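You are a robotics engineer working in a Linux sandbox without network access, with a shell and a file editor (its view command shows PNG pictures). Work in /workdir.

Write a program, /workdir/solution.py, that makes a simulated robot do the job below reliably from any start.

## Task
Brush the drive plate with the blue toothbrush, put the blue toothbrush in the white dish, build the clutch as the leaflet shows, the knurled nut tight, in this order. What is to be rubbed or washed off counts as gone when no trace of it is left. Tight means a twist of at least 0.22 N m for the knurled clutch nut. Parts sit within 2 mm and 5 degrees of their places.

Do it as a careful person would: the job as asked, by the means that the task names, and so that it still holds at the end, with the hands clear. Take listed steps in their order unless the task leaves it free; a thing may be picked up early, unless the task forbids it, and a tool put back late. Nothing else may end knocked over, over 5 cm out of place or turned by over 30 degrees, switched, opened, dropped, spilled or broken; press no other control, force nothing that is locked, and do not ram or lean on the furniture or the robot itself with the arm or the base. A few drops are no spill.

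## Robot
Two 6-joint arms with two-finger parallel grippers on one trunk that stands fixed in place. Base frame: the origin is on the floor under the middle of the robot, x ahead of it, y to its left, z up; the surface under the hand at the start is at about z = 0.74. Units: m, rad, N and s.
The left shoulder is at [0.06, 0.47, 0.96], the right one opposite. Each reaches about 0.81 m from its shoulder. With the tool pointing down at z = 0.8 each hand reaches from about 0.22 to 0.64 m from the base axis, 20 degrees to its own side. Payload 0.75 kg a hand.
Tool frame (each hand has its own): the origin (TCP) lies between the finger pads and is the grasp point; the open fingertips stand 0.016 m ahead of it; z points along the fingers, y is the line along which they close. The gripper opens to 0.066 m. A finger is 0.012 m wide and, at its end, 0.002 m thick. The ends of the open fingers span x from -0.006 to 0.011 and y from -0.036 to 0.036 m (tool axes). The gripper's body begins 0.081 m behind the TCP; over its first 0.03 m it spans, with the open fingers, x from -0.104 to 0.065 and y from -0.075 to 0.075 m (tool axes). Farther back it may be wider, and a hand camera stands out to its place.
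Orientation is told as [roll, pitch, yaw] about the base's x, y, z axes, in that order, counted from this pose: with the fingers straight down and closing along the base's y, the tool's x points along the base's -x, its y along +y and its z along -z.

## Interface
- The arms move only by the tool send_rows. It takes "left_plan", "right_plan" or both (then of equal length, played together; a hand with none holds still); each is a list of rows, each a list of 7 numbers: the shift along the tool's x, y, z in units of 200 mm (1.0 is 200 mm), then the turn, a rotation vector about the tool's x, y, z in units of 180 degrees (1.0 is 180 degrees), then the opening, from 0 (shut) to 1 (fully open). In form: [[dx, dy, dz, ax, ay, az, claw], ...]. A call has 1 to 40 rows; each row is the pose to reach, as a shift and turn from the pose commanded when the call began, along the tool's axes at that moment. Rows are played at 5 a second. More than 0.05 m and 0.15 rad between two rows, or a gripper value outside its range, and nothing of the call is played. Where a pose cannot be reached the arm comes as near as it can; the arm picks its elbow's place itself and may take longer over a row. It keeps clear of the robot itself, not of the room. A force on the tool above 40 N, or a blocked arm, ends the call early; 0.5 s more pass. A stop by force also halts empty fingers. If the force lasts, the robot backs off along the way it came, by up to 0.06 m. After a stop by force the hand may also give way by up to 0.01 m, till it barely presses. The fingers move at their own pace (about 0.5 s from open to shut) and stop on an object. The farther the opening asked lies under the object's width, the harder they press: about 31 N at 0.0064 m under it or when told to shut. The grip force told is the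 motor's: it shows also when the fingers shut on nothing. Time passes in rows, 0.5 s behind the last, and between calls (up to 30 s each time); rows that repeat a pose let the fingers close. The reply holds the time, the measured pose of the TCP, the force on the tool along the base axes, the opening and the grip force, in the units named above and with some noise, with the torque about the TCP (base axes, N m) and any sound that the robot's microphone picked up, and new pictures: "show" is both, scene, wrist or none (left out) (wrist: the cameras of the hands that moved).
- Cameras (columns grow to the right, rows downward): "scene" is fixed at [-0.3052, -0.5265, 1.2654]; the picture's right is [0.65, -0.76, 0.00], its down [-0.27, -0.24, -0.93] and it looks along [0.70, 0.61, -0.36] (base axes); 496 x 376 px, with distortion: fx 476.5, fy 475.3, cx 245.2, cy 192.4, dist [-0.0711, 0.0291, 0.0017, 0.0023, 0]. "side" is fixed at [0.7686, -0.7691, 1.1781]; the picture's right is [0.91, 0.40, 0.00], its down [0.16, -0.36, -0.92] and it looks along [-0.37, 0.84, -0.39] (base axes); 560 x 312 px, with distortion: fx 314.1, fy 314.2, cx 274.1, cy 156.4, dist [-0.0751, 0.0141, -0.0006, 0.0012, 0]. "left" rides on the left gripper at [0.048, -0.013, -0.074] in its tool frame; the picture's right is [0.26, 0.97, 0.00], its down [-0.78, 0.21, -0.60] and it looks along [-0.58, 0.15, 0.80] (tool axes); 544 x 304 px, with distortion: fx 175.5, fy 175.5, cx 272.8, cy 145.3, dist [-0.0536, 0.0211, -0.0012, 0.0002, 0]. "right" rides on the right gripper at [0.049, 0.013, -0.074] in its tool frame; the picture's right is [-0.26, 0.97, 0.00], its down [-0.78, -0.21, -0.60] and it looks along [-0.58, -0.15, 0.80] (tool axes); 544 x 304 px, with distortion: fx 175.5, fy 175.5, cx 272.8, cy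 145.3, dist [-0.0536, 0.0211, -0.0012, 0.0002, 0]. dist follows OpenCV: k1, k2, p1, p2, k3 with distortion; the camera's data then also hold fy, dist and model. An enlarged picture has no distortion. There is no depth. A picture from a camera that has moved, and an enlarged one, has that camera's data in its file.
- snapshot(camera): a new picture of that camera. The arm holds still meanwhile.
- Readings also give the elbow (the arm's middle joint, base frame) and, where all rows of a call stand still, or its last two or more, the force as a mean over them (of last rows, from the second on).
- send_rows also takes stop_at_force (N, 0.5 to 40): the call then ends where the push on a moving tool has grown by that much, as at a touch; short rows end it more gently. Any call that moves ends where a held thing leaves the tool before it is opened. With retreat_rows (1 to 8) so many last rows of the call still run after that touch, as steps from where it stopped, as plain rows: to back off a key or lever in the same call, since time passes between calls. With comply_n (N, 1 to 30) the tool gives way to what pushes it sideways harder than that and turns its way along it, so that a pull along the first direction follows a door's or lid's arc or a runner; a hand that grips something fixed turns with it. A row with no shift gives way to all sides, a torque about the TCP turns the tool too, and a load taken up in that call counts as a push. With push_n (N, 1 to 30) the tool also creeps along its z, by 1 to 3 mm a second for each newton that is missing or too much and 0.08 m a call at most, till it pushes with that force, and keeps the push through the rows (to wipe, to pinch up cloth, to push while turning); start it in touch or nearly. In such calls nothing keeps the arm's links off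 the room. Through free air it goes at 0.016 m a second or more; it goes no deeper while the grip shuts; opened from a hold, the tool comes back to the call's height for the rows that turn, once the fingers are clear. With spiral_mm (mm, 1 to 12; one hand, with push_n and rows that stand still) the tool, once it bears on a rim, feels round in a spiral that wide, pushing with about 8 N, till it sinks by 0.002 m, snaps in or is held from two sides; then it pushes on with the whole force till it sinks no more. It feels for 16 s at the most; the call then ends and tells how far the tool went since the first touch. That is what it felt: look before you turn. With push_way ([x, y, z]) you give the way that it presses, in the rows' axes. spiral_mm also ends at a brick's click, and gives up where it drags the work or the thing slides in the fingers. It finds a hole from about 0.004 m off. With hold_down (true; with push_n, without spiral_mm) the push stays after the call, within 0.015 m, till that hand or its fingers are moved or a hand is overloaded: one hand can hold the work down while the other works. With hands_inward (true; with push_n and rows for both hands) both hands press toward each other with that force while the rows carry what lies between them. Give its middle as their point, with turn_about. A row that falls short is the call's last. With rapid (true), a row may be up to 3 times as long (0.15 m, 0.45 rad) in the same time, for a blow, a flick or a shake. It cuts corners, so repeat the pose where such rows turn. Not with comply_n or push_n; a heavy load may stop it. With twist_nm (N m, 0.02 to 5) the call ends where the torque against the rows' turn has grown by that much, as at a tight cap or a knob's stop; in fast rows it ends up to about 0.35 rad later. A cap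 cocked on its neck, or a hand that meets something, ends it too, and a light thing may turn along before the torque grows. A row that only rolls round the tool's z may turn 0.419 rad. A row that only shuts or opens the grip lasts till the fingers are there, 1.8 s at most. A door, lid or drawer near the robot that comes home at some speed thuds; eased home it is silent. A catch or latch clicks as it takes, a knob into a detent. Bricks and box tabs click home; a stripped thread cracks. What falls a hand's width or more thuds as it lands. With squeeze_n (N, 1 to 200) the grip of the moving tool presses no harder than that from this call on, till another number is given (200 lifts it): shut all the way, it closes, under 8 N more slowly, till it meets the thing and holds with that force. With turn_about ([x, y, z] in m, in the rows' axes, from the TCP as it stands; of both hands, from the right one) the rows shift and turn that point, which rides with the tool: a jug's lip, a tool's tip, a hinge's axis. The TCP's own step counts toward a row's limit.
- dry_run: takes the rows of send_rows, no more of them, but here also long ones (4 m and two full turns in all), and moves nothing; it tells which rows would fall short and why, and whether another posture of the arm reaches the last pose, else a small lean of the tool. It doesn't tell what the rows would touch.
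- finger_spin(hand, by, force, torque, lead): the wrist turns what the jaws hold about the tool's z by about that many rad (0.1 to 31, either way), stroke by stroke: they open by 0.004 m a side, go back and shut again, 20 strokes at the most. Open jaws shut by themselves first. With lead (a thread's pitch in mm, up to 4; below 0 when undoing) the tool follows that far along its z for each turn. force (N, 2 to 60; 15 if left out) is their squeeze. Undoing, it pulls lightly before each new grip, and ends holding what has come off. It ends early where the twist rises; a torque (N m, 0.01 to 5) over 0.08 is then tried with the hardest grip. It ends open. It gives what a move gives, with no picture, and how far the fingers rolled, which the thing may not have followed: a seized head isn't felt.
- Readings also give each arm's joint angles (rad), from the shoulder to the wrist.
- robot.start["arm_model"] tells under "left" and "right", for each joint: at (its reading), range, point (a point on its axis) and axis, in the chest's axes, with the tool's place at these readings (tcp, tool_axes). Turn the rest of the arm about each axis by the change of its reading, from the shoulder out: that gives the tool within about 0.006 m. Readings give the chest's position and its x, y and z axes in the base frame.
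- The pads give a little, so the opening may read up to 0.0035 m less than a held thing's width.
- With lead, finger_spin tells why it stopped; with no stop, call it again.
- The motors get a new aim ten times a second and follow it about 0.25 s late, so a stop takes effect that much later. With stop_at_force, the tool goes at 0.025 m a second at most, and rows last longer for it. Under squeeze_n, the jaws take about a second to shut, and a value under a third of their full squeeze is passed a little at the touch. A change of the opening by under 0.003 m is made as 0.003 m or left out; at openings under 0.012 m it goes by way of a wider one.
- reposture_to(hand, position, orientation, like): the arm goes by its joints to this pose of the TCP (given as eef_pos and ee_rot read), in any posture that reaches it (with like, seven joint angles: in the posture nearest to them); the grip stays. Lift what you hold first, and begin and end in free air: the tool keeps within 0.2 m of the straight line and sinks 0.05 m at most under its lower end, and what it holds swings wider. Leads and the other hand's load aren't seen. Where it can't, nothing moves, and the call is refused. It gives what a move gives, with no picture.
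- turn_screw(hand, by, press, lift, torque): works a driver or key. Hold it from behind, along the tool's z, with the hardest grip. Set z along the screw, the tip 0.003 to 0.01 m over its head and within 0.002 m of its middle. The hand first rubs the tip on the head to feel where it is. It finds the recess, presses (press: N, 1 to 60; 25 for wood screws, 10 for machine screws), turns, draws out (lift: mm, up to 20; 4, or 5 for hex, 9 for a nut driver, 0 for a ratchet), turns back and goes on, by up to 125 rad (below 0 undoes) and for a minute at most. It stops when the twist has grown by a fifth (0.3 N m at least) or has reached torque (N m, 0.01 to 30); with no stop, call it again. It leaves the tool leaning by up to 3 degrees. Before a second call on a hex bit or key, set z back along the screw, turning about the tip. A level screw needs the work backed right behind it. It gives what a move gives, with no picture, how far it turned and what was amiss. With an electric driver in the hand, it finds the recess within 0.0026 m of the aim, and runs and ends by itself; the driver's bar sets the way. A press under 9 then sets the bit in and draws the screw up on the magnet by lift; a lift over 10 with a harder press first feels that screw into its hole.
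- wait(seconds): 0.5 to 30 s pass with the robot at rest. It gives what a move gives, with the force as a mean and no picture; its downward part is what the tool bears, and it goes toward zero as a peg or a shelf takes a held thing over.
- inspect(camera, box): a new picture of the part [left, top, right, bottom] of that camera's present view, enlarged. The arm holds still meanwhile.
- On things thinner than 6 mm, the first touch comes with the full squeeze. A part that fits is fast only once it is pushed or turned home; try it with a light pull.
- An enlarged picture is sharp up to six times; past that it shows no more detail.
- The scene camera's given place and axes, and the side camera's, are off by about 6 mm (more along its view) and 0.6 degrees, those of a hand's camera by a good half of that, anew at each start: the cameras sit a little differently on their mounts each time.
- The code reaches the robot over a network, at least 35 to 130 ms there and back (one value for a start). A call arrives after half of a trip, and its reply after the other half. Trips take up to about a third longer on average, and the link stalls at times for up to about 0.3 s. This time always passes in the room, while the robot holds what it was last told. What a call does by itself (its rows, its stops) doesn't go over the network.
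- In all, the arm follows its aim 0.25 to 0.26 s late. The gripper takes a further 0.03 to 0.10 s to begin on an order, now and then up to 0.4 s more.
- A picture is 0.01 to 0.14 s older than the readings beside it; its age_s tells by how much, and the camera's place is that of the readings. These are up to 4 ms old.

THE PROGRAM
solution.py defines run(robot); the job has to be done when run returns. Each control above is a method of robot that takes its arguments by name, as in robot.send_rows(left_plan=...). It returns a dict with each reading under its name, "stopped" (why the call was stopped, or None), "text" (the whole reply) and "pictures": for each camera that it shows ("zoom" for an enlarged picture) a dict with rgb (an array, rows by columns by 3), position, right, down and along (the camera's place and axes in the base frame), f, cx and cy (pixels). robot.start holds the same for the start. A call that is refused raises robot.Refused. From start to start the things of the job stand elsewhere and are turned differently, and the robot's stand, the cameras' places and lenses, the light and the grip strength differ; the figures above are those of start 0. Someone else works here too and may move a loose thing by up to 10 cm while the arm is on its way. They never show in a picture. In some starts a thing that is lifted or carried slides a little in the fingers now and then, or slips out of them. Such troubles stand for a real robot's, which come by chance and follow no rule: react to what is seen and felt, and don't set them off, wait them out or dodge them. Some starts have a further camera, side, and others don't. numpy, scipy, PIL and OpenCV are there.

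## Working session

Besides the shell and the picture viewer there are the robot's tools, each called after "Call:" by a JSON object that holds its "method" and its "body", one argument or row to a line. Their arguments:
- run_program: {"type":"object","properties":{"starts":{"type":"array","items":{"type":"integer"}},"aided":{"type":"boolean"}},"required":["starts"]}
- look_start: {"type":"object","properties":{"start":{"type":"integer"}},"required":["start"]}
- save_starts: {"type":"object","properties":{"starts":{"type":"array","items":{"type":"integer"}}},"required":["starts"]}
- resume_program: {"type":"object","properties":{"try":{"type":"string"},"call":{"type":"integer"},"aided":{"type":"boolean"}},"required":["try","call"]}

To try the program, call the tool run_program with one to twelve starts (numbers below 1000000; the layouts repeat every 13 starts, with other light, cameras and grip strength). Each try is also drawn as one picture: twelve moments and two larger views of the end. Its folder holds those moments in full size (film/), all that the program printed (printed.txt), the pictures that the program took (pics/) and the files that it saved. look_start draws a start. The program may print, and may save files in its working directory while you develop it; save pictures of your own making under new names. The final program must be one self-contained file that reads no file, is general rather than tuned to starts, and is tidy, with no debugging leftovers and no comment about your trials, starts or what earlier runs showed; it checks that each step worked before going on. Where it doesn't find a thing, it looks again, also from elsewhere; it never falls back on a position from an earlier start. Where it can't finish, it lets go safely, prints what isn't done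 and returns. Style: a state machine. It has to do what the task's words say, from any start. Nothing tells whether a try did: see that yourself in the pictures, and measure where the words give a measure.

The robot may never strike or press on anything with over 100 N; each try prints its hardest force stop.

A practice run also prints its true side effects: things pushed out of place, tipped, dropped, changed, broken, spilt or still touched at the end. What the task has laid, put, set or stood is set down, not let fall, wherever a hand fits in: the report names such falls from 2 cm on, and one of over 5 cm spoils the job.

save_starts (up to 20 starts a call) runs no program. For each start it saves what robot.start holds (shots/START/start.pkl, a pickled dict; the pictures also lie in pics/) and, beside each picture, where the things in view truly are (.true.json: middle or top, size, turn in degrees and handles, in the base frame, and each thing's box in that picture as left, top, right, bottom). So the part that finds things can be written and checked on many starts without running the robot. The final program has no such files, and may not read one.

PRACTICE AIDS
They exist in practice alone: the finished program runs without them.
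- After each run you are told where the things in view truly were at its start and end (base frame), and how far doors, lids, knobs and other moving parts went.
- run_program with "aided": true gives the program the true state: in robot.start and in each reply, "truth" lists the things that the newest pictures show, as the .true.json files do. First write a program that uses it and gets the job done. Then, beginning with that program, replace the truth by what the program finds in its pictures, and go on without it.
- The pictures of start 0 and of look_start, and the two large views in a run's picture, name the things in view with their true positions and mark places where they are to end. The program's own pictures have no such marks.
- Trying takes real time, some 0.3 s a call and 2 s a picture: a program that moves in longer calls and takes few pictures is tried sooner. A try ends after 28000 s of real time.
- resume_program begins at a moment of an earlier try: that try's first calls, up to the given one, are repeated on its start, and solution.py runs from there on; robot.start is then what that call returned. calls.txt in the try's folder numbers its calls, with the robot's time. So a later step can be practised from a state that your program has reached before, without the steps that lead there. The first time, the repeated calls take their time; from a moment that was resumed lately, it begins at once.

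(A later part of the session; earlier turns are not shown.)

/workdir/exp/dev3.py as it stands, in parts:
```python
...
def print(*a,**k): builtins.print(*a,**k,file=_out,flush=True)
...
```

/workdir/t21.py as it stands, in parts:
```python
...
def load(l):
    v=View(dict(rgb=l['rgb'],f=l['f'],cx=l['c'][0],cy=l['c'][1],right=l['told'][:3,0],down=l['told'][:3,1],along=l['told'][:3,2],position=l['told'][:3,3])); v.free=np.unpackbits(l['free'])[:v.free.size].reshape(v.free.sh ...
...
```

```bash
cd /workdir && cat t37.py; echo ------; cat t21.py; echo ------; cat exp/dev3.py; echo -----; cat exp/drop.py; echo ----; cat mk.py; cat ed.py
```

```text
from t32 import *
from t21 import load
m,w=world(11); b=w.one(BRUSH); T0=b.T
for F in FALLEN:
    b.T=T0@F
    print(*['%.0f/%.0f/%.0f'%(min(move(T,BODY)[:,2].min() for T in righting_path(g.T))*1e3,min(move(T,finger_points(.022))[:,2].min() for T in righting_path(g.T))*1e3,move(righting_path(g.T)[0]@inv(g.T),BRUSH.points)[:,2].min()*1e3) for g in grips_for(b)])
class H(Hand):
    def __init__(s,l): s.world=World(); s.held=None; s.l=l; s.calibration=s; s.errors=np.zeros(17)
    def doubt(s,*a): return scatter(1*MM,.3*DEG)
    def camera(s,v): return s.l['cam']
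    def view(s,*a): return True
    def picture(s,*a): return load(s.l)
    def bearing(s,p): return 0
rng=np.random.default_rng(0)
for run,idx in(('038_start89',(33,63,64,70,95)),('038_start78',(33,36,38,39,42)),('038_start67',(33,41,42,43)),('038_start70',(46,55,56,57,58,63,64)),('036_start89',(33,37,38,39,41))):
    D=pickle.load(open(f'runs/{run}/log.pkl','rb'))['log']
    for i in idx:
        l=D[i]; t=l['truth']; t=t if isinstance(t,list) else t['things']; t=[x for x in t if x['name']=='blue toothbrush'][0]; o=[]; t0=time.time()
        for flip in(0,1):
            th=Thing(BRUSH,flat(*(t['centre'][:2]+rng.normal(0,.004,2)),TABLE,(t['yaw']+rng.normal(0,3)+180*flip)*DEG),None); h=H(l); sh=[]; h.note=lambda *a: sh.append(a[3].share)
            ok=h.recognise(th); o.append('%d s%.2f roll %4.0f yaw %4.0f d%s'%(ok,sh[-1],np.arctan2(th.T[2,1],th.T[2,2])/DEG,wrap(yaw_of(th.T)-t['yaw']*DEG)/DEG,np.round((move(th.T,UP*.017)-t['centre'])*1e3).astype(int)))
        print(run[4:],i,'tilt',t['tilt'],*o,'%.1fs'%(time.time()-t0),sep=' | ')
------
# multi-posture recognition of dropped discs on logged pictures
from lib import *
import pickle,sys,time
np.set_printoptions(precision=1,suppress=True,linewidth=190)
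def load(l):
    v=View(dict(rgb=l['rgb'],f=l['f'],cx=l['c'][0],cy=l['c'][1],right=l['told'][:3,0],down=l['told'][:3,1],along=l['told'][:3,2],position=l['told'][:3,3])); v.free=np.unpackbits(l['free'])[:v.free.size].reshape(v.free.shape); return v
if __name__=='__main__':
  for run,idx,jig in (('032_start64',(79,80,108,110),(.521,.224)),('032_start53',(71,),(.618,.068)),('031_start43',(73,75,127),None)):
    D=pickle.load(open(f'runs/{run}/log.pkl','rb'))['log']
    for i in idx:
        l=D[i]; kind=STEEL if 'steel' in l['tag'] else FRICTION; v=load(l); prior=l.get('prior',D[i-1].get('prior')); back=inv(l['cam'])
        hid=[(JIG.shape,back@flat(*jig,TABLE))] if jig else []
        th=Thing(kind,prior,None); out=[]; t=time.time()
        for lean in np.r_[[[0,0,0]],polar(.2,spokes(6)),polar(.4,spokes(10))]:
            th.T=pose(prior[:3,3],rot(lean)@flat(0,0,0,yaw_of(prior))[:3,:3]); f=locate(v,kind.shape,back@th.T,th.spread(12*MM,3*DEG)+scatter(.5*MM,.3*DEG),hid); out.append((f.share,l['cam']@f.T))
        s,T=max(out,key=lambda o:o[0]); th.T=T; f=locate(v,kind.shape,back@T,th.spread(4*MM,np.pi)+scatter(.5*MM,.3*DEG),hid); T=l['cam']@f.T
        print(run,i,' '.join('%.0f'%(o[0]*100) for o in out),'-> %.2f'%f.share,(T[:3,3]-UP*TABLE)*1e3,'%.0f'%(tilt_of(T)/DEG),'%.1fs'%(time.time()-t))
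------

import re, pickle, time, builtins, traceback, sys
np.set_printoptions(precision=2,suppress=True,linewidth=170)
_out=open('out.txt','w')
def print(*a,**k): builtins.print(*a,**k,file=_out,flush=True)
NAMES={FRICTION:'friction disc',STEEL:'steel disc',PLATE:'drive plate',COVER:'spring cover',NUT:'knurled clutch nut',SPRING:'clutch spring',BRUSH:'blue toothbrush',BRUSH_REST:'brush rest',DISH:'brush dish'}
def truth(reply,name):
    t=reply.get('truth',[]); t=t if isinstance(t,list) else t['things']
    return [x for x in t if x['name']==name]
def mm(T): return np.r_[T[:3,3]*1e3,rotvec(T)/DEG]
def desc(arm,T): return 't%2.0f h%4.0f s%.3f'%(tilt_of(T)/DEG,wrap(np.arctan2(-T[0,1],T[1,1])-arm.bearing(T[:3,3]))/DEG,arm.chain.stretch(inv(arm.base)@T))
LOG=[]; MOVES=[]; TROUBLES=[]; BaseHand=Hand
class Spy:
    """keeps the truth of the last picture"""
    opening=None
    def __init__(s,r): s.r=r; s.start=r.start; s.last={}; s.Refused=r.Refused
    def inspect(s,**k): s.last=s.r.inspect(**k); return s.last
    def __getattr__(s,n): return getattr(s.r,n)
class Hand(BaseHand):
    def read(self,reply):
        super().read(reply)
        odd=[l for l in reply.get('text','').split('\n') if l and not re.fullmatch(r'stops so far: \d+(, the hardest at \d+ N)?',l) and not l.startswith(('time','left_','right_','chest','left joints','right joints'))]
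        if odd and reply is not self.robot.start: print('   TEXT',' | '.join(odd)[:200])
    def send(s,route,learn=None,**o):
        lag=s.lag.copy(); ok=super().send(route,learn,**o); MOVES.append(dict(hand=s.name,route=np.array(route),q=s.q,side=s.side.copy(),lag=lag,learn=learn,ok=ok,held=s.held and s.held.kind.name,force=s.force,aim=s.aim,t=s.reply['time'],by=sys._getframe(2).f_code.co_name)); return ok
    def keep(s,tag,v,items=(),**more):
        im=v.rgb[:,:,::-1].copy()
        for sh,T,col in items:
            _,px,_,w,_=v.outline(sh,T)
            for u in px[w>0][::2]: cv2.circle(im,tuple(np.round(u*16).astype(int)),10,col,-1,cv2.LINE_AA,4)
        cv2.imwrite('d%03d_%s.jpg'%(len(LOG),tag.replace(' ','')),im)
        LOG.append(dict(tag=tag,hand=s.name,rgb=v.rgb,f=v.f,c=v.centre,told=v.told,q=v.q,width=s.width,M=s.mount,cam=s.camera(v),Ts=[i[1] for i in items],free=np.packbits(v.free),truth=s.robot.last.get('truth'),**more))
    def true(s,kind,T):
        ts=truth(s.robot.last,NAMES.get(kind,'-')); c=move(T,UP*kind.height/2)
        if not ts: return ''
        t=min(ts,key=lambda t:length(np.array(t.get('centre',t.get('top')))-c)); p=np.array(t.get('centre',t.get('top')))
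        return 'T(%d,%d,%d) d%s y%d/%d t%s'%(*np.round((p-UP*TABLE)*1e3),np.round((c-p)*1e3).astype(int),t['yaw'],round(yaw_of(T)/DEG),t.get('tilt'))
    def note(s,what,*a):
        if what in('sight','hold'):
            v,kind,fit,T,*w=a; s.keep(what+'_'+kind.name,v,[(kind.shape,fit.T,(0,255,255))],prior=T,by=sys._getframe(2).f_code.co_name,share=fit.share)
            print('  %d %s %s %.2f %d'%(len(LOG)-1,what,kind.name,fit.share,fit.count),np.round(mm(inv(T)@s.camera(v)@fit.T),1),'w%.1f wide %.2f'%(s.width*1e3,w[0].share) if what=='hold' else '',s.true(kind,s.camera(v)@fit.T))
        elif what=='disc': print('  disc',a[0]*1e3,'yaw %.1f dip %.1f'%(a[1]/DEG,tilt_of(a[2])/DEG),s.force)
        elif what=='rub': print(' %.1f:%.1f/%.0f/%.0fN'%(a[0]*1e3,a[2]*1e3,a[1]*1e3,s.force[2]),end='')
        elif what=='mount': s.keep('mount',a[0],[(a[1],a[2].T,(0,255,255))]); print('  mount %.2f'%a[2].share,step_of(inv(s.told_mount)@inv(a[2].T))[:3]*1e3)
        elif what=='tint': print('  tint',' '.join('%3.0f'%(x*1e3) for x in a[0]))
        else: print('  '+what,*[np.round(np.array(x)*1e3,1) for x in a],s.force,'w%.1f'%(s.width*1e3))
    def take(s,thing,grip):
        print('  grip',s.name,desc(s,thing.T@grip.T),'w%.0f'%(grip.width*1e3),'flush'*grip.flush); super().take(thing,grip)
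class Dev(Job):
    def note(s,trouble):
        if not isinstance(trouble,Mishap): print(traceback.format_exc())
        TROUBLES.append(str(trouble))
        if TROUBLES[-6:].count(TROUBLES[-1])>=(3 if 'to be found' in TROUBLES[-1] else 5): raise KeyboardInterrupt
    def scan(s,hand,*a,**k):
        shots=super().scan(hand,*a,**k)
        for _,v in shots: hand.keep('survey',v)
        return shots
    def take_stock(s,shots):
        r=super().take_stock(shots); print('  stock',r,' '.join('%s(%d,%d)'%(t.kind.name[:6],*(t.T[:2,3]*1e3)) for t in s.world.things)); return r
def _traced(name):
    f=getattr(Job,name)
    def g(s,*a):
        print('\n=='[name not in('rub','inspect_plate'):],name,'t=%.0f'%max(h.reply['time'] for h in s.hands),'cpu %.0f'%time.process_time(),s.step[0].name if name in('take_part','fit_part') else ''); return f(s,*a)
    setattr(Dev,name,g)
for _n in 'right_brush coax_disc clear_jig recover give_up finish calibrate_left calibrate_right survey take_brush turn_plate rub inspect_plate stow take_part fit_part check_seat tighten shift search put_down'.split(): _traced(_n)
_best=Planner.best
def _b(s,*a):
    r=_best(s,*a)
    if sys._getframe(1).f_code.co_name=='take_part': print('  cost %.1f'%r[2],end='')
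    return r
Planner.best=_b
_stroke,_turns,_place=Planner.stroke,Planner.turns,Planner.place_for
def _s(s,hand,plate,angle,grasp):
    T,half,cost=_stroke(s,hand,plate,angle,grasp)
    if T is not None and sys._getframe(1).f_code.co_name=='rub': B=inv(plate.T)@T@inv(grasp); p=move(B,BRISTLES); a=np.arctan2(p[1],p[0]); print('  stroke want %.0f at %.0f r%.0f skew %.0f half %.0f rubcost %.1f'%(wrap(angle)/DEG,a/DEG,length(p[:2])*1e3,wrap(yaw_of(B)-a-np.pi/2,np.pi)/DEG,half*1e3,cost),desc(hand,T))
    return T,half,cost
def _t(s,hand,nut):
    g,a,b=_turns(s,hand,nut); print('  turns tilt %.0f range %.0f'%(tilt_of(g)/DEG,(a-b)/DEG)); return g,a,b
def _p(s,hand,places,rise):
    p=_place(s,hand,places,rise); print('  place',p is not None and desc(hand,p@hand.grasp)); return p
Planner.stroke,Planner.turns,Planner.place_for=_s,_t,_p
def run(robot):
    j=Dev(Spy(robot))
    try: j.run()
    except BaseException: print(traceback.format_exc())
    finally: pickle.dump(dict(log=LOG,moves=MOVES,errors={a.name:a.errors for a in j.hands},start=robot.start),open('log.pkl','wb'))
_shift=Planner.shift
def _sh(s,hand,thing,user,onward,limit=np.inf):
    t=time.process_time(); g,p,c=_shift(s,hand,thing,user,onward,limit); print('  shiftplan',hand.name,thing.kind.name,'c %.1f'%c,p is not None and ('(%d,%d) lean %.0f'%(*(p[:2,3]*1e3),tilt_of(p)/DEG),desc(hand,p@g.T)),'cpu %.0f'%(time.process_time()-t)); return g,p,c
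Planner.shift=_sh
_coax=Planner.coaxing
def _c(s,hand,disc):
    g=_coax(s,hand,disc); print('  coax',g and (desc(hand,s.world.one(JIG).T@g.T),'open %.0f'%(g.opening*1e3))); return g
Planner.coaxing=_c
-----
# ---- injected drops, no brushing
import os
RNG=np.random.default_rng(int.from_bytes(os.urandom(4),'little'))
DROPS={FRICTION:[.4,1],STEEL:[.4,1],PLATE:[.5,1],SPRING:[.45,3],COVER:[.7,1],NUT:[.9,1],BRUSH:[0,0]}
SKIP_BRUSH=True
def _send_rows(s,**k):
    if getattr(s,'opening',None):
        plan=k.get('left_plan') or k['right_plan']
        for row in plan[-3:]: row[6]=s.opening
        s.opening=None
    return s.r.send_rows(**k)
Spy.send_rows=_send_rows
PlainHand=Hand
class Hand(PlainHand):
    fuse=None
    def burden(s,w):
        super().burden(w); s.fuse=None
        if s.held and DROPS[s.held.kind][1]>0 and RNG.random()<DROPS[s.held.kind][0]: s.fuse=int(RNG.integers(4,62))
    def send(s,route,learn=None,**o):
        if s.held and s.fuse is not None and len(route)>3:
            if s.fuse<len(route)-1:
                part=list(route[:max(4,s.fuse+3)]); kind=s.held.kind; s.fuse=None; DROPS[kind][1]-=1
                if len(part)>30: super().send(part[:-8]); part=part[-8:]
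                s.robot.opening=(s.width+6*MM)/OPENING; super().send(part); s.grip(0); print('  DROP',kind.name,sys._getframe(1).f_code.co_name,np.round(((s.tool@inv(s.grasp))[:3,3]-UP*TABLE)*1e3),'w%.1f'%(s.width*1e3))
                s.width=s.width*(not hasattr(s.robot.r,"truth")); return s.width>.5*s.hold.width
            s.fuse-=len(route)
        return super().send(route,learn,**o)
if SKIP_BRUSH: Dev.brush=lambda s:s.begin(s.build)
----
"""mk.py exp/x.py : solution.py = src modules + that file"""
import sys,glob
mods=sorted(glob.glob('/workdir/src/[a-z]_*.py'))
open('/workdir/solution.py','w').write(''.join(open(f).read() for f in mods+sys.argv[1:]))
import re
def sub(f,a,b,n=1):
    s=open('src/'+f).read(); assert s.count(a)>=1,(f,a); assert n!=1 or s.count(a)==1,(f,a,s.count(a)); open('src/'+f,'w').write(s.replace(a,b))
def between(f,a,b,new):
    s=open('src/'+f).read(); i=s.index(a); j=s.index(b,i+1) if b else len(s); open('src/'+f,'w').write(s[:i]+new+s[j:])
```

```bash
cd /workdir && cat src/a_geom.py src/c_shape.py src/d_parts.py
```

```text
"""Brush the drive plate, put the toothbrush in its dish and build the clutch.

The hands' cameras find the things by fitting their known shapes to the pictures, and the same
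fits correct the arms' readings. The right hand brushes and the left hand builds. The class Job,
at the end of this file, is the state machine.
"""

from functools import cache
from itertools import product

import cv2
import numpy as np
from scipy.spatial import cKDTree
from scipy.spatial.transform import Rotation

MM = 1e-3
DEG = np.pi / 180
UP = np.array([0.0, 0.0, 1.0])
FINGERS_DOWN = np.diag([-1.0, 1.0, -1.0])


# ----------------------------------------------------------------------------- poses

def rot(vector):
    return cv2.Rodrigues(np.asarray(vector, float))[0]


def rotvec(matrix):
    return Rotation.from_matrix(matrix[:3, :3]).as_rotvec()


def pose(place=(0, 0, 0), axes=None):
    T = np.eye(4)
    T[:3, 3] = place
    if axes is not None:
        T[:3, :3] = axes
    return T


def flat(x, y, z, yaw=0.0):
    return pose((x, y, z), rot(UP * yaw))


def inv(T):
    return pose(-T[:3, :3].T @ T[:3, 3], T[:3, :3].T)


def move(T, points):
    return np.asarray(points) @ T[:3, :3].T + T[:3, 3]


def shifted(T, shift):
    return pose(T[:3, 3] + shift, T[:3, :3])


def nudge(step):
    """The pose that shifts by step[:3] and turns by step[3:]."""
    return pose(step[:3], rot(step[3:]))


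def step_of(T):
    return np.r_[T[:3, 3], rotvec(T)]


def carry(T):
    """The matrix that takes a small step from the frame T to the frame that T is given in."""
    R = T[:3, :3]
    return np.block([[R, np.cross(T[:3, 3], R.T).T], [np.zeros((3, 3)), R]])


def yaw_of(T):
    return np.arctan2(T[1, 0], T[0, 0])


def tilt_of(T):
    return np.arccos(np.clip(abs(T[2, 2]), 0, 1))


def wrap(angle, period=2 * np.pi):
    return (angle + period / 2) % period - period / 2


def unit(v):
    return v / np.maximum(np.linalg.norm(v, axis=-1, keepdims=True), 1e-12)


def polar(radius, angle, z=0.0):
    radius, angle, z = np.broadcast_arrays(radius, angle, z)
    return np.stack([radius * np.cos(angle), radius * np.sin(angle), z], -1)


def length(v):
    return float(np.linalg.norm(v))


# ----------------------------------------------------------------------------- shapes

class Shape:
    """The edges and the solid bulk of a part. It is built in mm and used in m."""

    def __init__(self, period=0.0):
        self.period = period            # turn after which it looks the same; 0 if round
        self.twins = []                 # turns after which it looks nearly the same
        self.rows = np.zeros((0, 11))   # point, tangent, side it is seen from, weight, plain side
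        self.walls = []                 # radius, bottom, top: outlines that follow the eye
        self.solids = []                # bore, radius, bottom, top
        self.blocks = []                # lowest and highest corner

    def add(self, points, tangents, side=(0, 0, 0), weight=1.0, plain=0):
        points = np.asarray(points, float) * MM
        columns = [np.broadcast_to(c, points.shape) for c in (points, tangents, side)]
        columns.append(np.tile([weight, plain], (len(points), 1)))
        self.rows = np.r_[self.rows, np.hstack(columns)]

    def ring(self, radius, z, count, side=0, centre=(0, 0, 0), gaps=None, weight=1.0, plain=0):
        """A circle. side: +1 if seen only from outside, -1 if only from across its middle.
        gaps: (number, first angle, width) of the stretches left out.
        plain: +1 if the picture is plain just outside of it, -1 if just inside."""
        angle = (np.arange(count) + 0.5) * 2 * np.pi / count
        if gaps:
            angle = angle[np.abs(wrap(angle - gaps[1], 2 * np.pi / gaps[0])) * radius > gaps[2] / 2]
        self.add(polar(radius, angle, z) + centre, polar(1, angle + np.pi / 2),
                 side * polar(1, angle), weight, plain)

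    def line(self, start, end, count, side=(0, 0, 0), turns=(0.0,), weight=1.0, plain=0):
        start, end = np.array(start, float), np.array(end, float)
        points = start + np.outer((np.arange(count) + 0.5) / count, end - start)
        for turn in turns:
            R = rot(UP * turn)
            self.add(points @ R.T, R @ unit(end - start), R @ np.array(side, float), weight, plain)

    def body(self, bore, radius, bottom, top, wall=0):
        self.solids.append(np.array([bore, radius, bottom, top]) * MM)
        if wall:
            self.walls.append((radius * MM, bottom * MM, top * MM, wall))

    def block(self, low, high):
        self.blocks.append(np.array([low, high]) * MM)

    def distance(self, points):
        """How far each point is from the bulk; below 0 inside."""
        radius, z = np.hypot(points[:, 0], points[:, 1]), points[:, 2]
        beyond = [np.c_[radius - outer, bore - radius if bore else -z, np.maximum(z - top, bottom - z)]
                  for bore, outer, bottom, top in self.solids]
        beyond = np.array(beyond + [np.maximum(low - points, points - high) for low, high in self.blocks])
        return np.min(np.linalg.norm(beyond.clip(0), axis=2) + beyond.max(2).clip(None, 0), 0)

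    def hull(self):
        """Points on the rims and edges of the bulk, and on its axis."""
        rims = [np.vstack([polar(radius, spokes(16), z), UP * z])
                for _, radius, *levels in self.solids for z in levels]
        for low, high in self.blocks:
            ticks = [np.linspace(a, b, 2 + int((b - a) / 0.015)) for a, b in zip(low, high)]
            rims.append(np.stack(np.meshgrid(*ticks), -1).reshape(-1, 3))
        return np.vstack(rims)

    def edges(self, eye):
        """The edges' points, tangents, weights (0 where hidden from the eye) and plain sides."""
        rows = [self.rows]
        for radius, bottom, top, count in self.walls:
            across = np.arccos(min(1.0, radius / max(length(eye[:2]), 1e-6)))
            steep = across < 0.3
            for sign in (-1, 1):
                z = bottom + (top - bottom) * (np.arange(count) + 0.5) / count
                wall = np.zeros((count, 11))
                wall[:, :3] = polar(radius, np.arctan2(eye[1], eye[0]) + sign * across, z)
                wall[:, 5], wall[:, 9] = 1.0, 0.0 if steep else 1.0
                rows.append(wall)
        rows = np.vstack(rows)
        points = rows[:, :3]
        shown = (np.sum((eye - points) * rows[:, 6:9], 1) >= 0) & ~self.hides(points, eye)
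        return points, rows[:, 3:6], rows[:, 9] * shown, rows[:, 10]

    def hides(self, points, eye, grown=-0.25 * MM):
        """Whether the bulk stands between each point and the eye."""
        ray = eye - points
        ray[:, 2] = np.where(np.abs(ray[:, 2]) < 1e-9, 1e-9, ray[:, 2])
        nearest = -np.sum(points[:, :2] * ray[:, :2], 1) / (np.sum(ray[:, :2] ** 2, 1) + 1e-12)
        hidden = np.zeros(len(points), bool)

        def radius_at(t):
            return np.linalg.norm(points[:, :2] + t[:, None] * ray[:, :2], axis=1)

        for bore, radius, bottom, top in self.solids:
            a = (bottom - grown - points[:, 2]) / ray[:, 2]
            b = (top + grown - points[:, 2]) / ray[:, 2]
            enter, leave = np.maximum(np.minimum(a, b), 0), np.minimum(np.maximum(a, b), 1)
            hidden |= ((enter < leave) & (radius_at(np.clip(nearest, enter, leave)) < radius + grown)
                       & (np.maximum(radius_at(enter), radius_at(leave)) > bore - grown))
        return hidden


class Rod(Shape):
    """A flat rod along x. Its edges are given as seen from above, and move round it with the eye."""

    def __init__(self, places, thicknesses):
        super().__init__(2 * np.pi)
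        self.profile = np.array([places, thicknesses]) * MM

    def edges(self, eye):
        points, tangents, weight, plain = super().edges(eye)
        x, y, z = points.T
        half = np.c_[np.abs(y), np.minimum(np.abs(y), np.interp(x, *self.profile) / 2)]
        across = unit(np.c_[np.zeros(len(x)), eye[2] - z, np.full(len(x), -eye[1])])
        across *= (np.linalg.norm(half * across[:, 1:], 1.6, 1) / half[:, 0])[:, None]
        return points * [1, 0, 1] + across * y[:, None], tangents * [1, 0, 1] + across * tangents[:, 1:2], weight, plain


def spokes(count, first=0.0):
    return first + np.arange(count) * 2 * np.pi / count


# ----------------------------------------------------------------------------- the parts

TABLE = 0.74
PLATFORM = (0.18, 0.835)        # the front and the top of the platform that the arms stand on
REST = 14 * MM                  # height of the wooden rests under the discs
KEY = -np.pi / 2                # where the jig's key points
FACE = 6.15 * MM                # height of the drive plate's face
HUB_TOP, PLATE_TOP, SHAFT_TOP, STUD_TOP = 55 * MM, 86.6 * MM, 88.5 * MM, 102.5 * MM      # heights on the jig
ON_BRISTLES = pose(-UP * 10 * MM, rot([0, -7 * DEG, 0]))        # the toothbrush on the table
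FALLEN = [pose(UP * height * MM, rot([roll * DEG, 0, 0]) @ rot([0, -1.5 * DEG, 0])) @ pose(-UP * 20 * MM)
          for roll, height in ((180, 3), (100, 6.5), (-100, 6.5))]      # on its back and on its sides
HOLES = polar(38.04, spokes(7, -4.0 * DEG)) * MM        # the spring holes, from the keyway on


def jig_shape():
    s, sides, notches = Shape(2 * np.pi), spokes(4), spokes(6, KEY)
    s.line((69.15, -65, 10.2), (69.15, 65, 10.2), 24, (-1, 0, 0), sides)
    s.line((69.15, -65, 0), (69.15, 65, 0), 24, (1, 0, 0), sides)
    for side in sides:
        s.ring(5.25, 14.9, 12, -1, polar(83.35, side + np.pi / 4))
    s.ring(51.3, 45.8, 120, -1)
    s.ring(51.3, 40.2, 120, 1)
    s.ring(29.55, 54.65, 90, -1, gaps=(6, KEY, 9.2))
    s.ring(29.55, 45.8, 90, 1, gaps=(6, KEY, 9.2))
    s.line((25.4, -3, 54.65), (25.4, 3, 54.65), 3, (-1, 0, 0), notches)
    for sign in (1, -1):
        s.line((25.9, 4.1 * sign, 53.65), (28.9, 4.1 * sign, 53.65), 2, (0, sign, 0), notches)
        s.line((29.25, 4.1 * sign, 46.8), (29.25, 4.1 * sign, 52.6), 3, (1, 0, 0), notches)
        s.line((1.6 * sign, -10, 55.6), (1.6 * sign, -10, 66), 4)
    s.ring(7.85, 54.65, 20, 1)
    s.ring(4.95, 102.5, 20)
    s.block((-70, -70, 0), (70, 70, 15))
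    s.body(0, 23.2, 10, 40.2)
    s.body(0, 51.3, 40.2, 45.8)
    s.body(0, 29.1, 45.8, 54.65)
    s.body(0, 7.85, 54.65, 88.5, 10)
    s.body(0, 5.85, 88.5, 102.5, 4)
    return s


def friction_shape():
    s, tabs = Shape(np.pi / 4), spokes(8)
    s.ring(49.45, 3.45, 128)
    s.ring(30.8, 3.45, 96)
    s.line((54.45, -5, 2.6), (54.45, 5, 2.6), 4, (-1, 0, 0), tabs)
    for sign in (1, -1):
        s.line((50.5, 5.95 * sign, 2.6), (54, 5.95 * sign, 2.6), 2, (0, -sign, 0), tabs)
    s.body(30.8, 49.45, 0, 3.45)
    return s


def steel_shape():
    s, teeth = Shape(np.pi / 3), spokes(6)
    s.ring(50, 2.05, 128)
    s.ring(50, 0.5, 128, 1)
    s.ring(30.35, 2.05, 96, gaps=(6, 0, 8.2))
    s.ring(30.35, 0.5, 96, -1, gaps=(6, 0, 8.2))
    s.line((26.65, -2.6, 2.05), (26.65, 2.6, 2.05), 3, turns=teeth)
    for sign in (1, -1):
        s.line((27.1, 3.1 * sign, 2.05), (29.6, 3.1 * sign, 2.05), 2, (0, -sign, 0), teeth)
    s.body(30.35, 50, 0.5, 2.05)
    return s


def plate_shape():
    s, tabs = Shape(2 * np.pi), spokes(8, 16.3 * DEG)
    s.twins = spokes(len(HOLES))[1:]
    s.ring(56.85, 6.15, 128, gaps=(8, tabs[0], 17), plain=1)
    s.line((61.2, -5.9, 6.95), (61.2, 5.9, 6.95), 4, (-1, 0, 0), tabs)
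    s.line((55.2, -5.9, 6.95), (55.2, 5.9, 6.95), 4, turns=tabs, plain=1)
    for sign in (1, -1):
        s.line((56.2, 6.9 * sign, 6.95), (60.7, 6.9 * sign, 6.95), 3, (0, -sign, 0), tabs)
    for hole in HOLES:
        s.ring(6.2, 6.15, 20, 0, hole / MM, plain=-1)
    s.ring(2.45, 6.15, 12, 0, polar(49.8, 176.3 * DEG), plain=-1)
    s.ring(9.8, 34.25, 30, gaps=(1, 0, 7), plain=-1)
    s.body(9.8, 14.2, 6.15, 34.25)
    s.body(9.8, 56.85, 3, 6.15)
    s.body(9.8, 19, 6.15, 8)
    return s


def cover_shape():
    s = Shape()
    s.ring(46.55, 3.0, 128, -1)
    s.ring(46.55, 0.85, 128, 1)
    s.ring(20.6, 12.8, 64)
    s.ring(20.6, 3.0, 64, 1)
    s.ring(14.2, 12.8, 48)
    s.body(14.2, 46.55, 0.85, 3.0)
    s.body(14.2, 20.6, 3.0, 12.8, 3)
    return s


def nut_shape():
    s = Shape()
    s.ring(17.5, 14.5, 80, weight=0.5)
    s.ring(17.5, 0.5, 80, 1, weight=0.5)
    s.ring(6.2, 14.5, 40)
    s.body(6.2, 17.5, 0.5, 14.5, 6)
    return s


def spring_shape():
    s = Shape()
    s.ring(5.72, 22.1, 40, -1)
    s.ring(5.72, 0.5, 40, 1)
    s.ring(3.85, 22.1, 30)
    s.body(3.85, 5.76, 0.5, 22.1, 12)
    return s


def brush_shape():
    """The brush as it lies on its rest: the head toward +x, the bristles down."""
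    s = Rod((-10, 30), (6.8, 4.3))
    side = [(-95, 0), (-93.5, 4), (-88, 6.8), (-60, 6.7), (-20, 5.7), (-3, 5.8), (28, 3.1), (39, 3.1),
            (51, 6.2), (84, 5.9), (92.5, 3.6), (95, 0)]
    for (a, u), (b, v) in zip(side, side[1:]):
        for sign in (1, -1):
            s.line((a, u * sign, 20 - 0.022 * a), (b, v * sign, 20 - 0.022 * b), 2 + int((b - a) / 3),
                   weight=2 if b - a < 3 else 1)
    s.block((-95, -7, 19), (-25, 7, 28))
    s.block((-25, -6, 16), (45, 6, 25))
    s.block((45, -6, 4.5), (89, 6, 20))
    s.block((89, -4, 14), (95, 4, 19))
    return s


def brush_rest_shape():
    s = Shape(np.pi)
    for x in (-42.5, 42.5):
        for sign in (1, -1):
            s.line((x + 4.8 * sign, -20, 16), (x + 4.8 * sign, 20, 16), 10)
            s.line((x - 4, 20 * sign, 16), (x + 4, 20 * sign, 16), 3)
    s.block((-48, -20, 0), (48, 20, 16))
    return s


def disc_rest_shape():
    s, both = Shape(np.pi), spokes(2)
    for y in (24, 32):
        s.line((-50, y, 14), (50, y, 14), 40, turns=both)
    s.line((50, 24, 14), (50, 32, 14), 4, turns=both)
    s.line((10, -22, 4), (10, 22, 4), 18, turns=both)
    s.block((-50, 24, 0), (50, 32, 14))
    s.block((-50, -32, 0), (50, -24, 14))
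    s.block((-10, -24, 0), (10, 24, 4))
    return s


def dish_shape():
    s, both = Shape(np.pi), spokes(2)
    s.line((-108, 50, 19), (108, 50, 19), 60, turns=both)
    s.line((120, -38, 19), (120, 38, 19), 24, turns=both)
    s.block((-120, -50, 0), (120, 50, 4))
    for sign in (1, -1):
        s.block((-120, 47.5 * sign - 2.5, 0), (120, 47.5 * sign + 2.5, 20))
        s.block((117.5 * sign - 2.5, -50, 0), (117.5 * sign + 2.5, 50, 20))
    return s


def leaflet_shape():
    """The board, from the middle of its lower edge."""
    s = Shape(2 * np.pi)
    s.block((0, -215, 0), (15, 215, 300))
    return s


def clutch_shape():
    """The room that the finished clutch takes up on the jig."""
    s = Shape()
    for radius, top in ((61, 60), (47, 81), (21, 91)):
        s.body(0, radius, 45, top)
    return s


class Kind:
    """A sort of thing: its shape, how many the job has, its weight and its extent."""

    def __init__(self, name, shape, count=1, weight=0.0):
        self.name, self.shape, self.count, self.weight = name, shape, count, weight
        self.points = shape.hull()
        self.radius = np.linalg.norm(self.points[:, :2], axis=1).max()
        self.height = self.points[:, 2].max()
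        self.reach = np.hypot(self.radius, self.height)
        self.box = (self.points.max(0) + self.points.min(0)) / 2, np.ptp(self.points, axis=0) / 2


JIG = Kind("jig", jig_shape())
FRICTION = Kind("friction disc", friction_shape(), 2)
STEEL = Kind("steel disc", steel_shape())
PLATE = Kind("drive plate", plate_shape(), weight=3.0)
COVER = Kind("spring cover", cover_shape(), weight=0.9)
NUT = Kind("knurled nut", nut_shape(), weight=0.6)
SPRING = Kind("spring", spring_shape(), 7)
BRUSH = Kind("toothbrush", brush_shape())
BRUSH_REST = Kind("brush rest", brush_rest_shape())
DISC_REST = Kind("disc rest", disc_rest_shape(), 3)
DISH = Kind("dish", dish_shape())
LEAFLET = Kind("leaflet", leaflet_shape())
CLUTCH = Kind("clutch", clutch_shape())
DISCS = (FRICTION, STEEL)
LANDMARKS = (JIG, PLATE, FRICTION, STEEL, COVER)        # large and sharp enough to calibrate on
```

```bash
cd /workdir && grep -n -A40 -m1 'slipped' runs/042_start98/out.txt | cut -c1-200 | head -70; python3 - <<'E'
import pickle
D=pickle.load(open('/workdir/runs/042_start98/log.pkl','rb'))['log']
for i in range(36,len(D)):
    l=D[i]; t=l['truth']; t=t if isinstance(t,list) else t['things']
    print(i,l['tag'],l['rgb'].shape,round(l['f']),[(x['name'][:8],[round(c*1e3) for c in x.get('centre',x.get('top'))],x.get('tilt')) for x in t if 'friction' in x['name']])
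E
```

```text
34:Trouble: the friction disc slipped out of the hand.
35-== recover t=244 cpu 16 
36-== take_part t=247 cpu 16 friction disc
37-  37 sight friction disc 0.00 71 [ -7.6 -40.   -8.  -12.8  11.9  26.9]  T(432,142,27) d[ 76 -14  69] y-146/-9 t28
38-  38 sight friction disc 0.00 54 [ -4.8 -43.  -12.8 -12.8  -5.9  -4.5]  T(432,142,27) d[ 77 -18  64] y-146/-39 t28
39-  39 sight friction disc 0.00 89 [-18.8 -32.8  -5.7   1.4  16.5  -0.6]  T(432,142,27) d[71 -2 71] y-146/-35 t28
40-== search t=276 cpu 42 
41-  45 sight friction disc 0.19 44 [ 11.6 -12.7   7.6   0.3  -0.6  12.3]  T(432,142,27) d[  9  -6 -18] y-146/12 t28
42-  46 sight friction disc 0.19 45 [  4.7 -15.9   8.8  -0.5  -0.8 -25.2]  T(432,142,27) d[  5  -6 -16] y-146/-25 t28
43-  56 sight friction disc 0.17 41 [10.6 -6.2  8.5 -0.2 -1.  -3.5]  T(432,142,27) d[  9  -4 -17] y-146/-3 t28
44-Trouble: no friction disc is to be found.
45-== recover t=438 cpu 66 
46-== take_part t=438 cpu 66 friction disc
47-  63 sight friction disc 0.00 72 [ -6.8 -40.9 -14.2 -12.8   7.8  -0.3]  T(432,142,27) d[ 77 -15  63] y-146/-36 t28
48-  64 sight friction disc 0.00 38 [ -9.5 -46.2   1.7  -7.5   2.5   3. ]  T(432,142,27) d[ 71 -18  78] y-146/-32 t28
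49-  65 sight friction disc 0.00 81 [-18.2 -32.5  -5.5   1.7  17.8   1.1]  T(432,142,27) d[72 -2 71] y-146/-34 t28
50-== search t=487 cpu 91 
51-  71 sight friction disc 0.20 47 [  7.8 -13.    8.   -0.2  -0.2 -25.7]  T(432,142,27) d[  5  -6 -17] y-146/-26 t28
52-  72 sight friction disc 0.20 48 [  4.  -15.7   7.5  -1.   -0.   16.7]  T(432,142,27) d[  4  -6 -18] y-146/17 t28
53-  82 sight friction disc 0.29 77 [  2.    3.3  -5.1   1.2   0.3 -16.1]  T(432,142,27) d[  2   6 -30] y-146/-16 t28
54-Trouble: no friction disc is to be found.
55-== recover t=649 cpu 115 
56-== take_part t=649 cpu 115 friction disc
57-  89 sight friction disc 0.00 78 [ -7.3 -40.9 -13.9 -13.6   3.8 -35. ]  T(432,142,27) d[ 76 -15  63] y-146/-70 t28
58-  90 sight friction disc 0.00 59 [ -5.3 -42.9 -10.1 -15.1  -6.7  -0.6]  T(432,142,27) d[ 76 -17  67] y-146/-35 t28
59-  91 sight friction disc 0.00 86 [-19.2 -32.1  -4.9   1.4  16.7  -0.5]  T(432,142,27) d[71 -1 72] y-146/-35 t28
60-== search t=699 cpu 142 
61-  97 sight friction disc 0.21 50 [  7.9 -13.4   6.7  -0.1   0.2 -25.7]  T(432,142,27) d[  5  -6 -19] y-146/-26 t28
62-  98 sight friction disc 0.22 52 [  4.4 -15.9   8.4  -0.4  -0.4  19.5]  T(432,142,27) d[  4  -6 -17] y-146/20 t28
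63-  108 sight friction disc 0.20 47 [  8.1 -12.7  11.4  -0.   -0.6  -3.5]  T(432,142,27) d[  7  -4 -14] y-146/-3 t28
64-Trouble: no friction disc is to be found.
65-Traceback (most recent call last):
66-  File "solution.py", line 2179, in run
67-    state = state and state()
68-                      ~~~~~^^
69-  File "solution.py", line 2729, in g
70-    print('\n=='[name not in('rub','inspect_plate'):],name,'t=%.0f'%max(h.reply['time'] for h in s.hands),'cpu %.0f'%time.process_time(),s.step[0].name if name in('take_part','fit_part') else ''); 
71-                                                                                                                                                                                                     
72-  File "solution.py", line 2456, in take_part
73-    part = self.find(hand if near else self.right, part)
74-  File "solution.py", line 2090, in find
36 hold_friction disc (307, 544, 3) 252 [('friction', [581, 263, 787], 1), ('friction', [551, 500, 756], 0)]
37 sight_friction disc (307, 544, 3) 296 [('friction', [432, 142, 767], 28), ('friction', [551, 500, 756], 0)]
38 sight_friction disc (307, 544, 3) 309 [('friction', [432, 142, 767], 28), ('friction', [551, 500, 756], 0)]
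39 sight_friction disc (307, 544, 3) 299 [('friction', [432, 142, 767], 28), ('friction', [551, 500, 756], 0)]
40 survey (307, 544, 3) 329 [('friction', [432, 142, 767], 28), ('friction', [551, 500, 756], 0)]
41 survey (307, 544, 3) 320 [('friction', [432, 142, 767], 28), ('friction', [551, 500, 756], 0)]
42 survey (307, 544, 3) 328 [('friction', [432, 142, 767], 28), ('friction', [551, 500, 756], 0)]
43 survey (307, 544, 3) 334 [('friction', [432, 142, 767], 28), ('friction', [551, 500, 756], 0)]
44 survey (307, 544, 3) 323 [('friction', [432, 142, 767], 28), ('friction', [551, 500, 756], 0)]
45 sight_friction disc (307, 544, 3) 317 [('friction', [432, 142, 767], 28), ('friction', [551, 500, 756], 0)]
46 sight_friction disc (307, 544, 3) 310 [('friction', [432, 142, 767], 28), ('friction', [551, 500, 756], 0)]
47 survey (307, 544, 3) 319 [('friction', [432, 142, 767], 28), ('friction', [551, 500, 756], 0)]
48 survey (307, 544, 3) 315 [('friction', [432, 142, 767], 28), ('friction', [551, 500, 756], 0)]
49 survey (307, 544, 3) 318 [('friction', [432, 142, 767], 28), ('friction', [551, 500, 756], 0)]
50 survey (307, 544, 3) 331 [('friction', [432, 142, 767], 28), ('friction', [551, 500, 756], 0)]
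51 survey (307, 544, 3) 331 [('friction', [432, 142, 767], 28), ('friction', [551, 500, 756], 0)]
52 survey (307, 544, 3) 329 [('friction', [432, 142, 767], 28), ('friction', [551, 500, 756], 0)]
53 survey (307, 544, 3) 336 [('friction', [432, 142, 767], 28), ('friction', [551, 500, 756], 0)]
54 survey (307, 544, 3) 323 [('friction', [432, 142, 767], 28), ('friction', [551, 500, 756], 0)]
55 survey (307, 544, 3) 317 [('friction', [432, 142, 767], 28), ('friction', [551, 500, 756], 0)]
56 sight_friction disc (307, 544, 3) 312 [('friction', [432, 142, 767], 28), ('friction', [551, 500, 756], 0)]
57 survey (307, 544, 3) 328 [('friction', [432, 142, 767], 28), ('friction', [551, 500, 756], 0)]
58 survey (307, 544, 3) 314 [('friction', [432, 142, 767], 28), ('friction', [551, 500, 756], 0)]
59 survey (307, 544, 3) 315 [('friction', [432, 142, 767], 28), ('friction', [551, 500, 756], 0)]
60 survey (307, 544, 3) 328 [('friction', [432, 142, 767], 28), ('friction', [551, 500, 756], 0)]
61 survey (307, 544, 3) 327 [('friction', [432, 142, 767], 28), ('friction', [551, 500, 756], 0)]
62 survey (307, 544, 3) 334 [('friction', [432, 142, 767], 28), ('friction', [551, 500, 756], 0)]
63 sight_friction disc (307, 544, 3) 284 [('friction', [432, 142, 767], 28), ('friction', [551, 500, 756], 0)]
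64 sight_friction disc (307, 544, 3) 303 [('friction', [432, 142, 767], 28), ('friction', [551, 500, 756], 0)]
65 sight_friction disc (307, 544, 3) 301 [('friction', [432, 142, 767], 28), ('friction', [551, 500, 756], 0)]
66 survey (307, 544, 3) 328 [('friction', [432, 142, 767], 28), ('friction', [551, 500, 756], 0)]
67 survey (307, 544, 3) 321 [('friction', [432, 142, 767], 28), ('friction', [551, 500, 756], 0)]
68 survey (307, 544, 3) 328 [('friction', [432, 142, 767], 28), ('friction', [551, 500, 756], 0)]
69 survey (307, 544, 3) 332 [('friction', [432, 142, 767], 28), ('friction', [551, 500, 756], 0)]
70 survey (307, 544, 3) 324 [('friction', [432, 142, 767], 28), ('friction', [551, 500, 756], 0)]
71 sight_friction disc (307, 544, 3) 312 [('friction', [432, 142, 767], 28), ('friction', [551, 500, 756], 0)]
72 sight_friction disc (307, 544, 3) 317 [('friction', [432, 142, 767], 28), ('friction', [551, 500, 756], 0)]
73 survey (307, 544, 3) 321 [('friction', [432, 142, 767], 28), ('friction', [551, 500, 756], 0)]
74 survey (307, 544, 3) 309 [('friction', [432, 142, 767], 28), ('friction', [551, 500, 756], 0)]
75 survey (307, 544, 3) 321 [('friction', [432, 142, 767], 28), ('friction', [551, 500, 756], 0)]
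76 survey (307, 544, 3) 330 [('friction', [432, 142, 767], 28), ('friction', [551, 500, 756], 0)]
77 survey (307, 544, 3) 330 [('friction', [432, 142, 767], 28), ('friction', [551, 500, 756], 0)]
78 survey (307, 544, 3) 331 [('friction', [432, 142, 767], 28), ('friction', [551, 500, 756], 0)]
79 survey (307, 544, 3) 336 [('friction', [432, 142, 767], 28), ('friction', [551, 500, 756], 0)]
80 survey (307, 544, 3) 322 [('friction', [432, 142, 767], 28), ('friction', [551, 500, 756], 0)]
81 survey (307, 544, 3) 317 [('friction', [432, 142, 767], 28), ('friction', [551, 500, 756], 0)]
82 sight_friction disc (307, 544, 3) 321 [('friction', [432, 142, 767], 28), ('friction', [551, 500, 756], 0)]
83 survey (307, 544, 3) 328 [('friction', [432, 142, 767], 28), ('friction', [551, 500, 756], 0)]
84 survey (307, 544, 3) 312 [('friction', [432, 142, 767], 28), ('friction', [551, 500, 756], 0)]
85 survey (307, 544, 3) 315 [('friction', [432, 142, 767], 28), ('friction', [551, 500, 756], 0)]
86 survey (307, 544, 3) 328 [('friction', [432, 142, 767], 28), ('friction', [551, 500, 756], 0)]
87 survey (307, 544, 3) 328 [('friction', [432, 142, 767], 28), ('friction', [551, 500, 756], 0)]
88 survey (307, 544, 3) 335 [('friction', [432, 142, 767], 28), ('friction', [551, 500, 756], 0)]
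89 sight_friction disc (307, 544, 3) 284 [('friction', [432, 142, 767], 28), ('friction', [551, 500, 756], 0)]
90 sight_friction disc (307, 544, 3) 303 [('friction', [432, 142, 767], 28), ('friction', [551, 500, 756], 0)]
91 sight_friction disc (307, 544, 3) 300 [('friction', [432, 142, 767], 28), ('friction', [551, 500, 756], 0)]
92 survey (307, 544, 3) 330 [('friction', [432, 142, 767], 28), ('friction', [551, 500, 756], 0)]
93 survey (307, 544, 3) 321 [('friction', [432, 142, 767], 28), ('friction', [551, 500, 756], 0)]
94 survey (307, 544, 3) 326 [('friction', [432, 142, 767], 28), ('friction', [551, 500, 756], 0)]
95 survey (307, 544, 3) 332 [('friction', [432, 142, 767], 28), ('friction', [551, 500, 756], 0)]
96 survey (307, 544, 3) 323 [('friction', [432, 142, 767], 28), ('friction', [551, 500, 756], 0)]
97 sight_friction disc (307, 544, 3) 312 [('friction', [432, 142, 767], 28), ('friction', [551, 500, 756], 0)]
98 sight_friction disc (307, 544, 3) 310 [('friction', [432, 142, 767], 28), ('friction', [551, 500, 756], 0)]
99 survey (307, 544, 3) 323 [('friction', [432, 142, 767], 28), ('friction', [551, 500, 756], 0)]
100 survey (307, 544, 3) 312 [('friction', [432, 142, 767], 28), ('friction', [551, 500, 756], 0)]
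101 survey (307, 544, 3) 317 [('friction', [432, 142, 767], 28), ('friction', [551, 500, 756], 0)]
102 survey (307, 544, 3) 329 [('friction', [432, 142, 767], 28), ('friction', [551, 500, 756], 0)]
103 survey (307, 544, 3) 334 [('friction', [432, 142, 767], 28), ('friction', [551, 500, 756], 0)]
104 survey (307, 544, 3) 333 [('friction', [432, 142, 767], 28), ('friction', [551, 500, 756], 0)]
105 survey (307, 544, 3) 333 [('friction', [432, 142, 767], 28), ('friction', [551, 500, 756], 0)]
106 survey (307, 544, 3) 323 [('friction', [432, 142, 767], 28), ('friction', [551, 500, 756], 0)]
107 survey (307, 544, 3) 316 [('friction', [432, 142, 767], 28), ('friction', [551, 500, 756], 0)]
108 sight_friction disc (307, 544, 3) 320 [('friction', [432, 142, 767], 28), ('friction', [551, 500, 756], 0)]
109 survey (307, 544, 3) 328 [('friction', [432, 142, 767], 28), ('friction', [551, 500, 756], 0)]
110 survey (307, 544, 3) 316 [('friction', [432, 142, 767], 28), ('friction', [551, 500, 756], 0)]
111 survey (307, 544, 3) 314 [('friction', [432, 142, 767], 28), ('friction', [551, 500, 756], 0)]
112 survey (307, 544, 3) 329 [('friction', [432, 142, 767], 28), ('friction', [551, 500, 756], 0)]
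113 survey (307, 544, 3) 331 [('friction', [432, 142, 767], 28), ('friction', [551, 500, 756], 0)]
114 survey (307, 544, 3) 333 [('friction', [432, 142, 767], 28), ('friction', [551, 500, 756], 0)]
```

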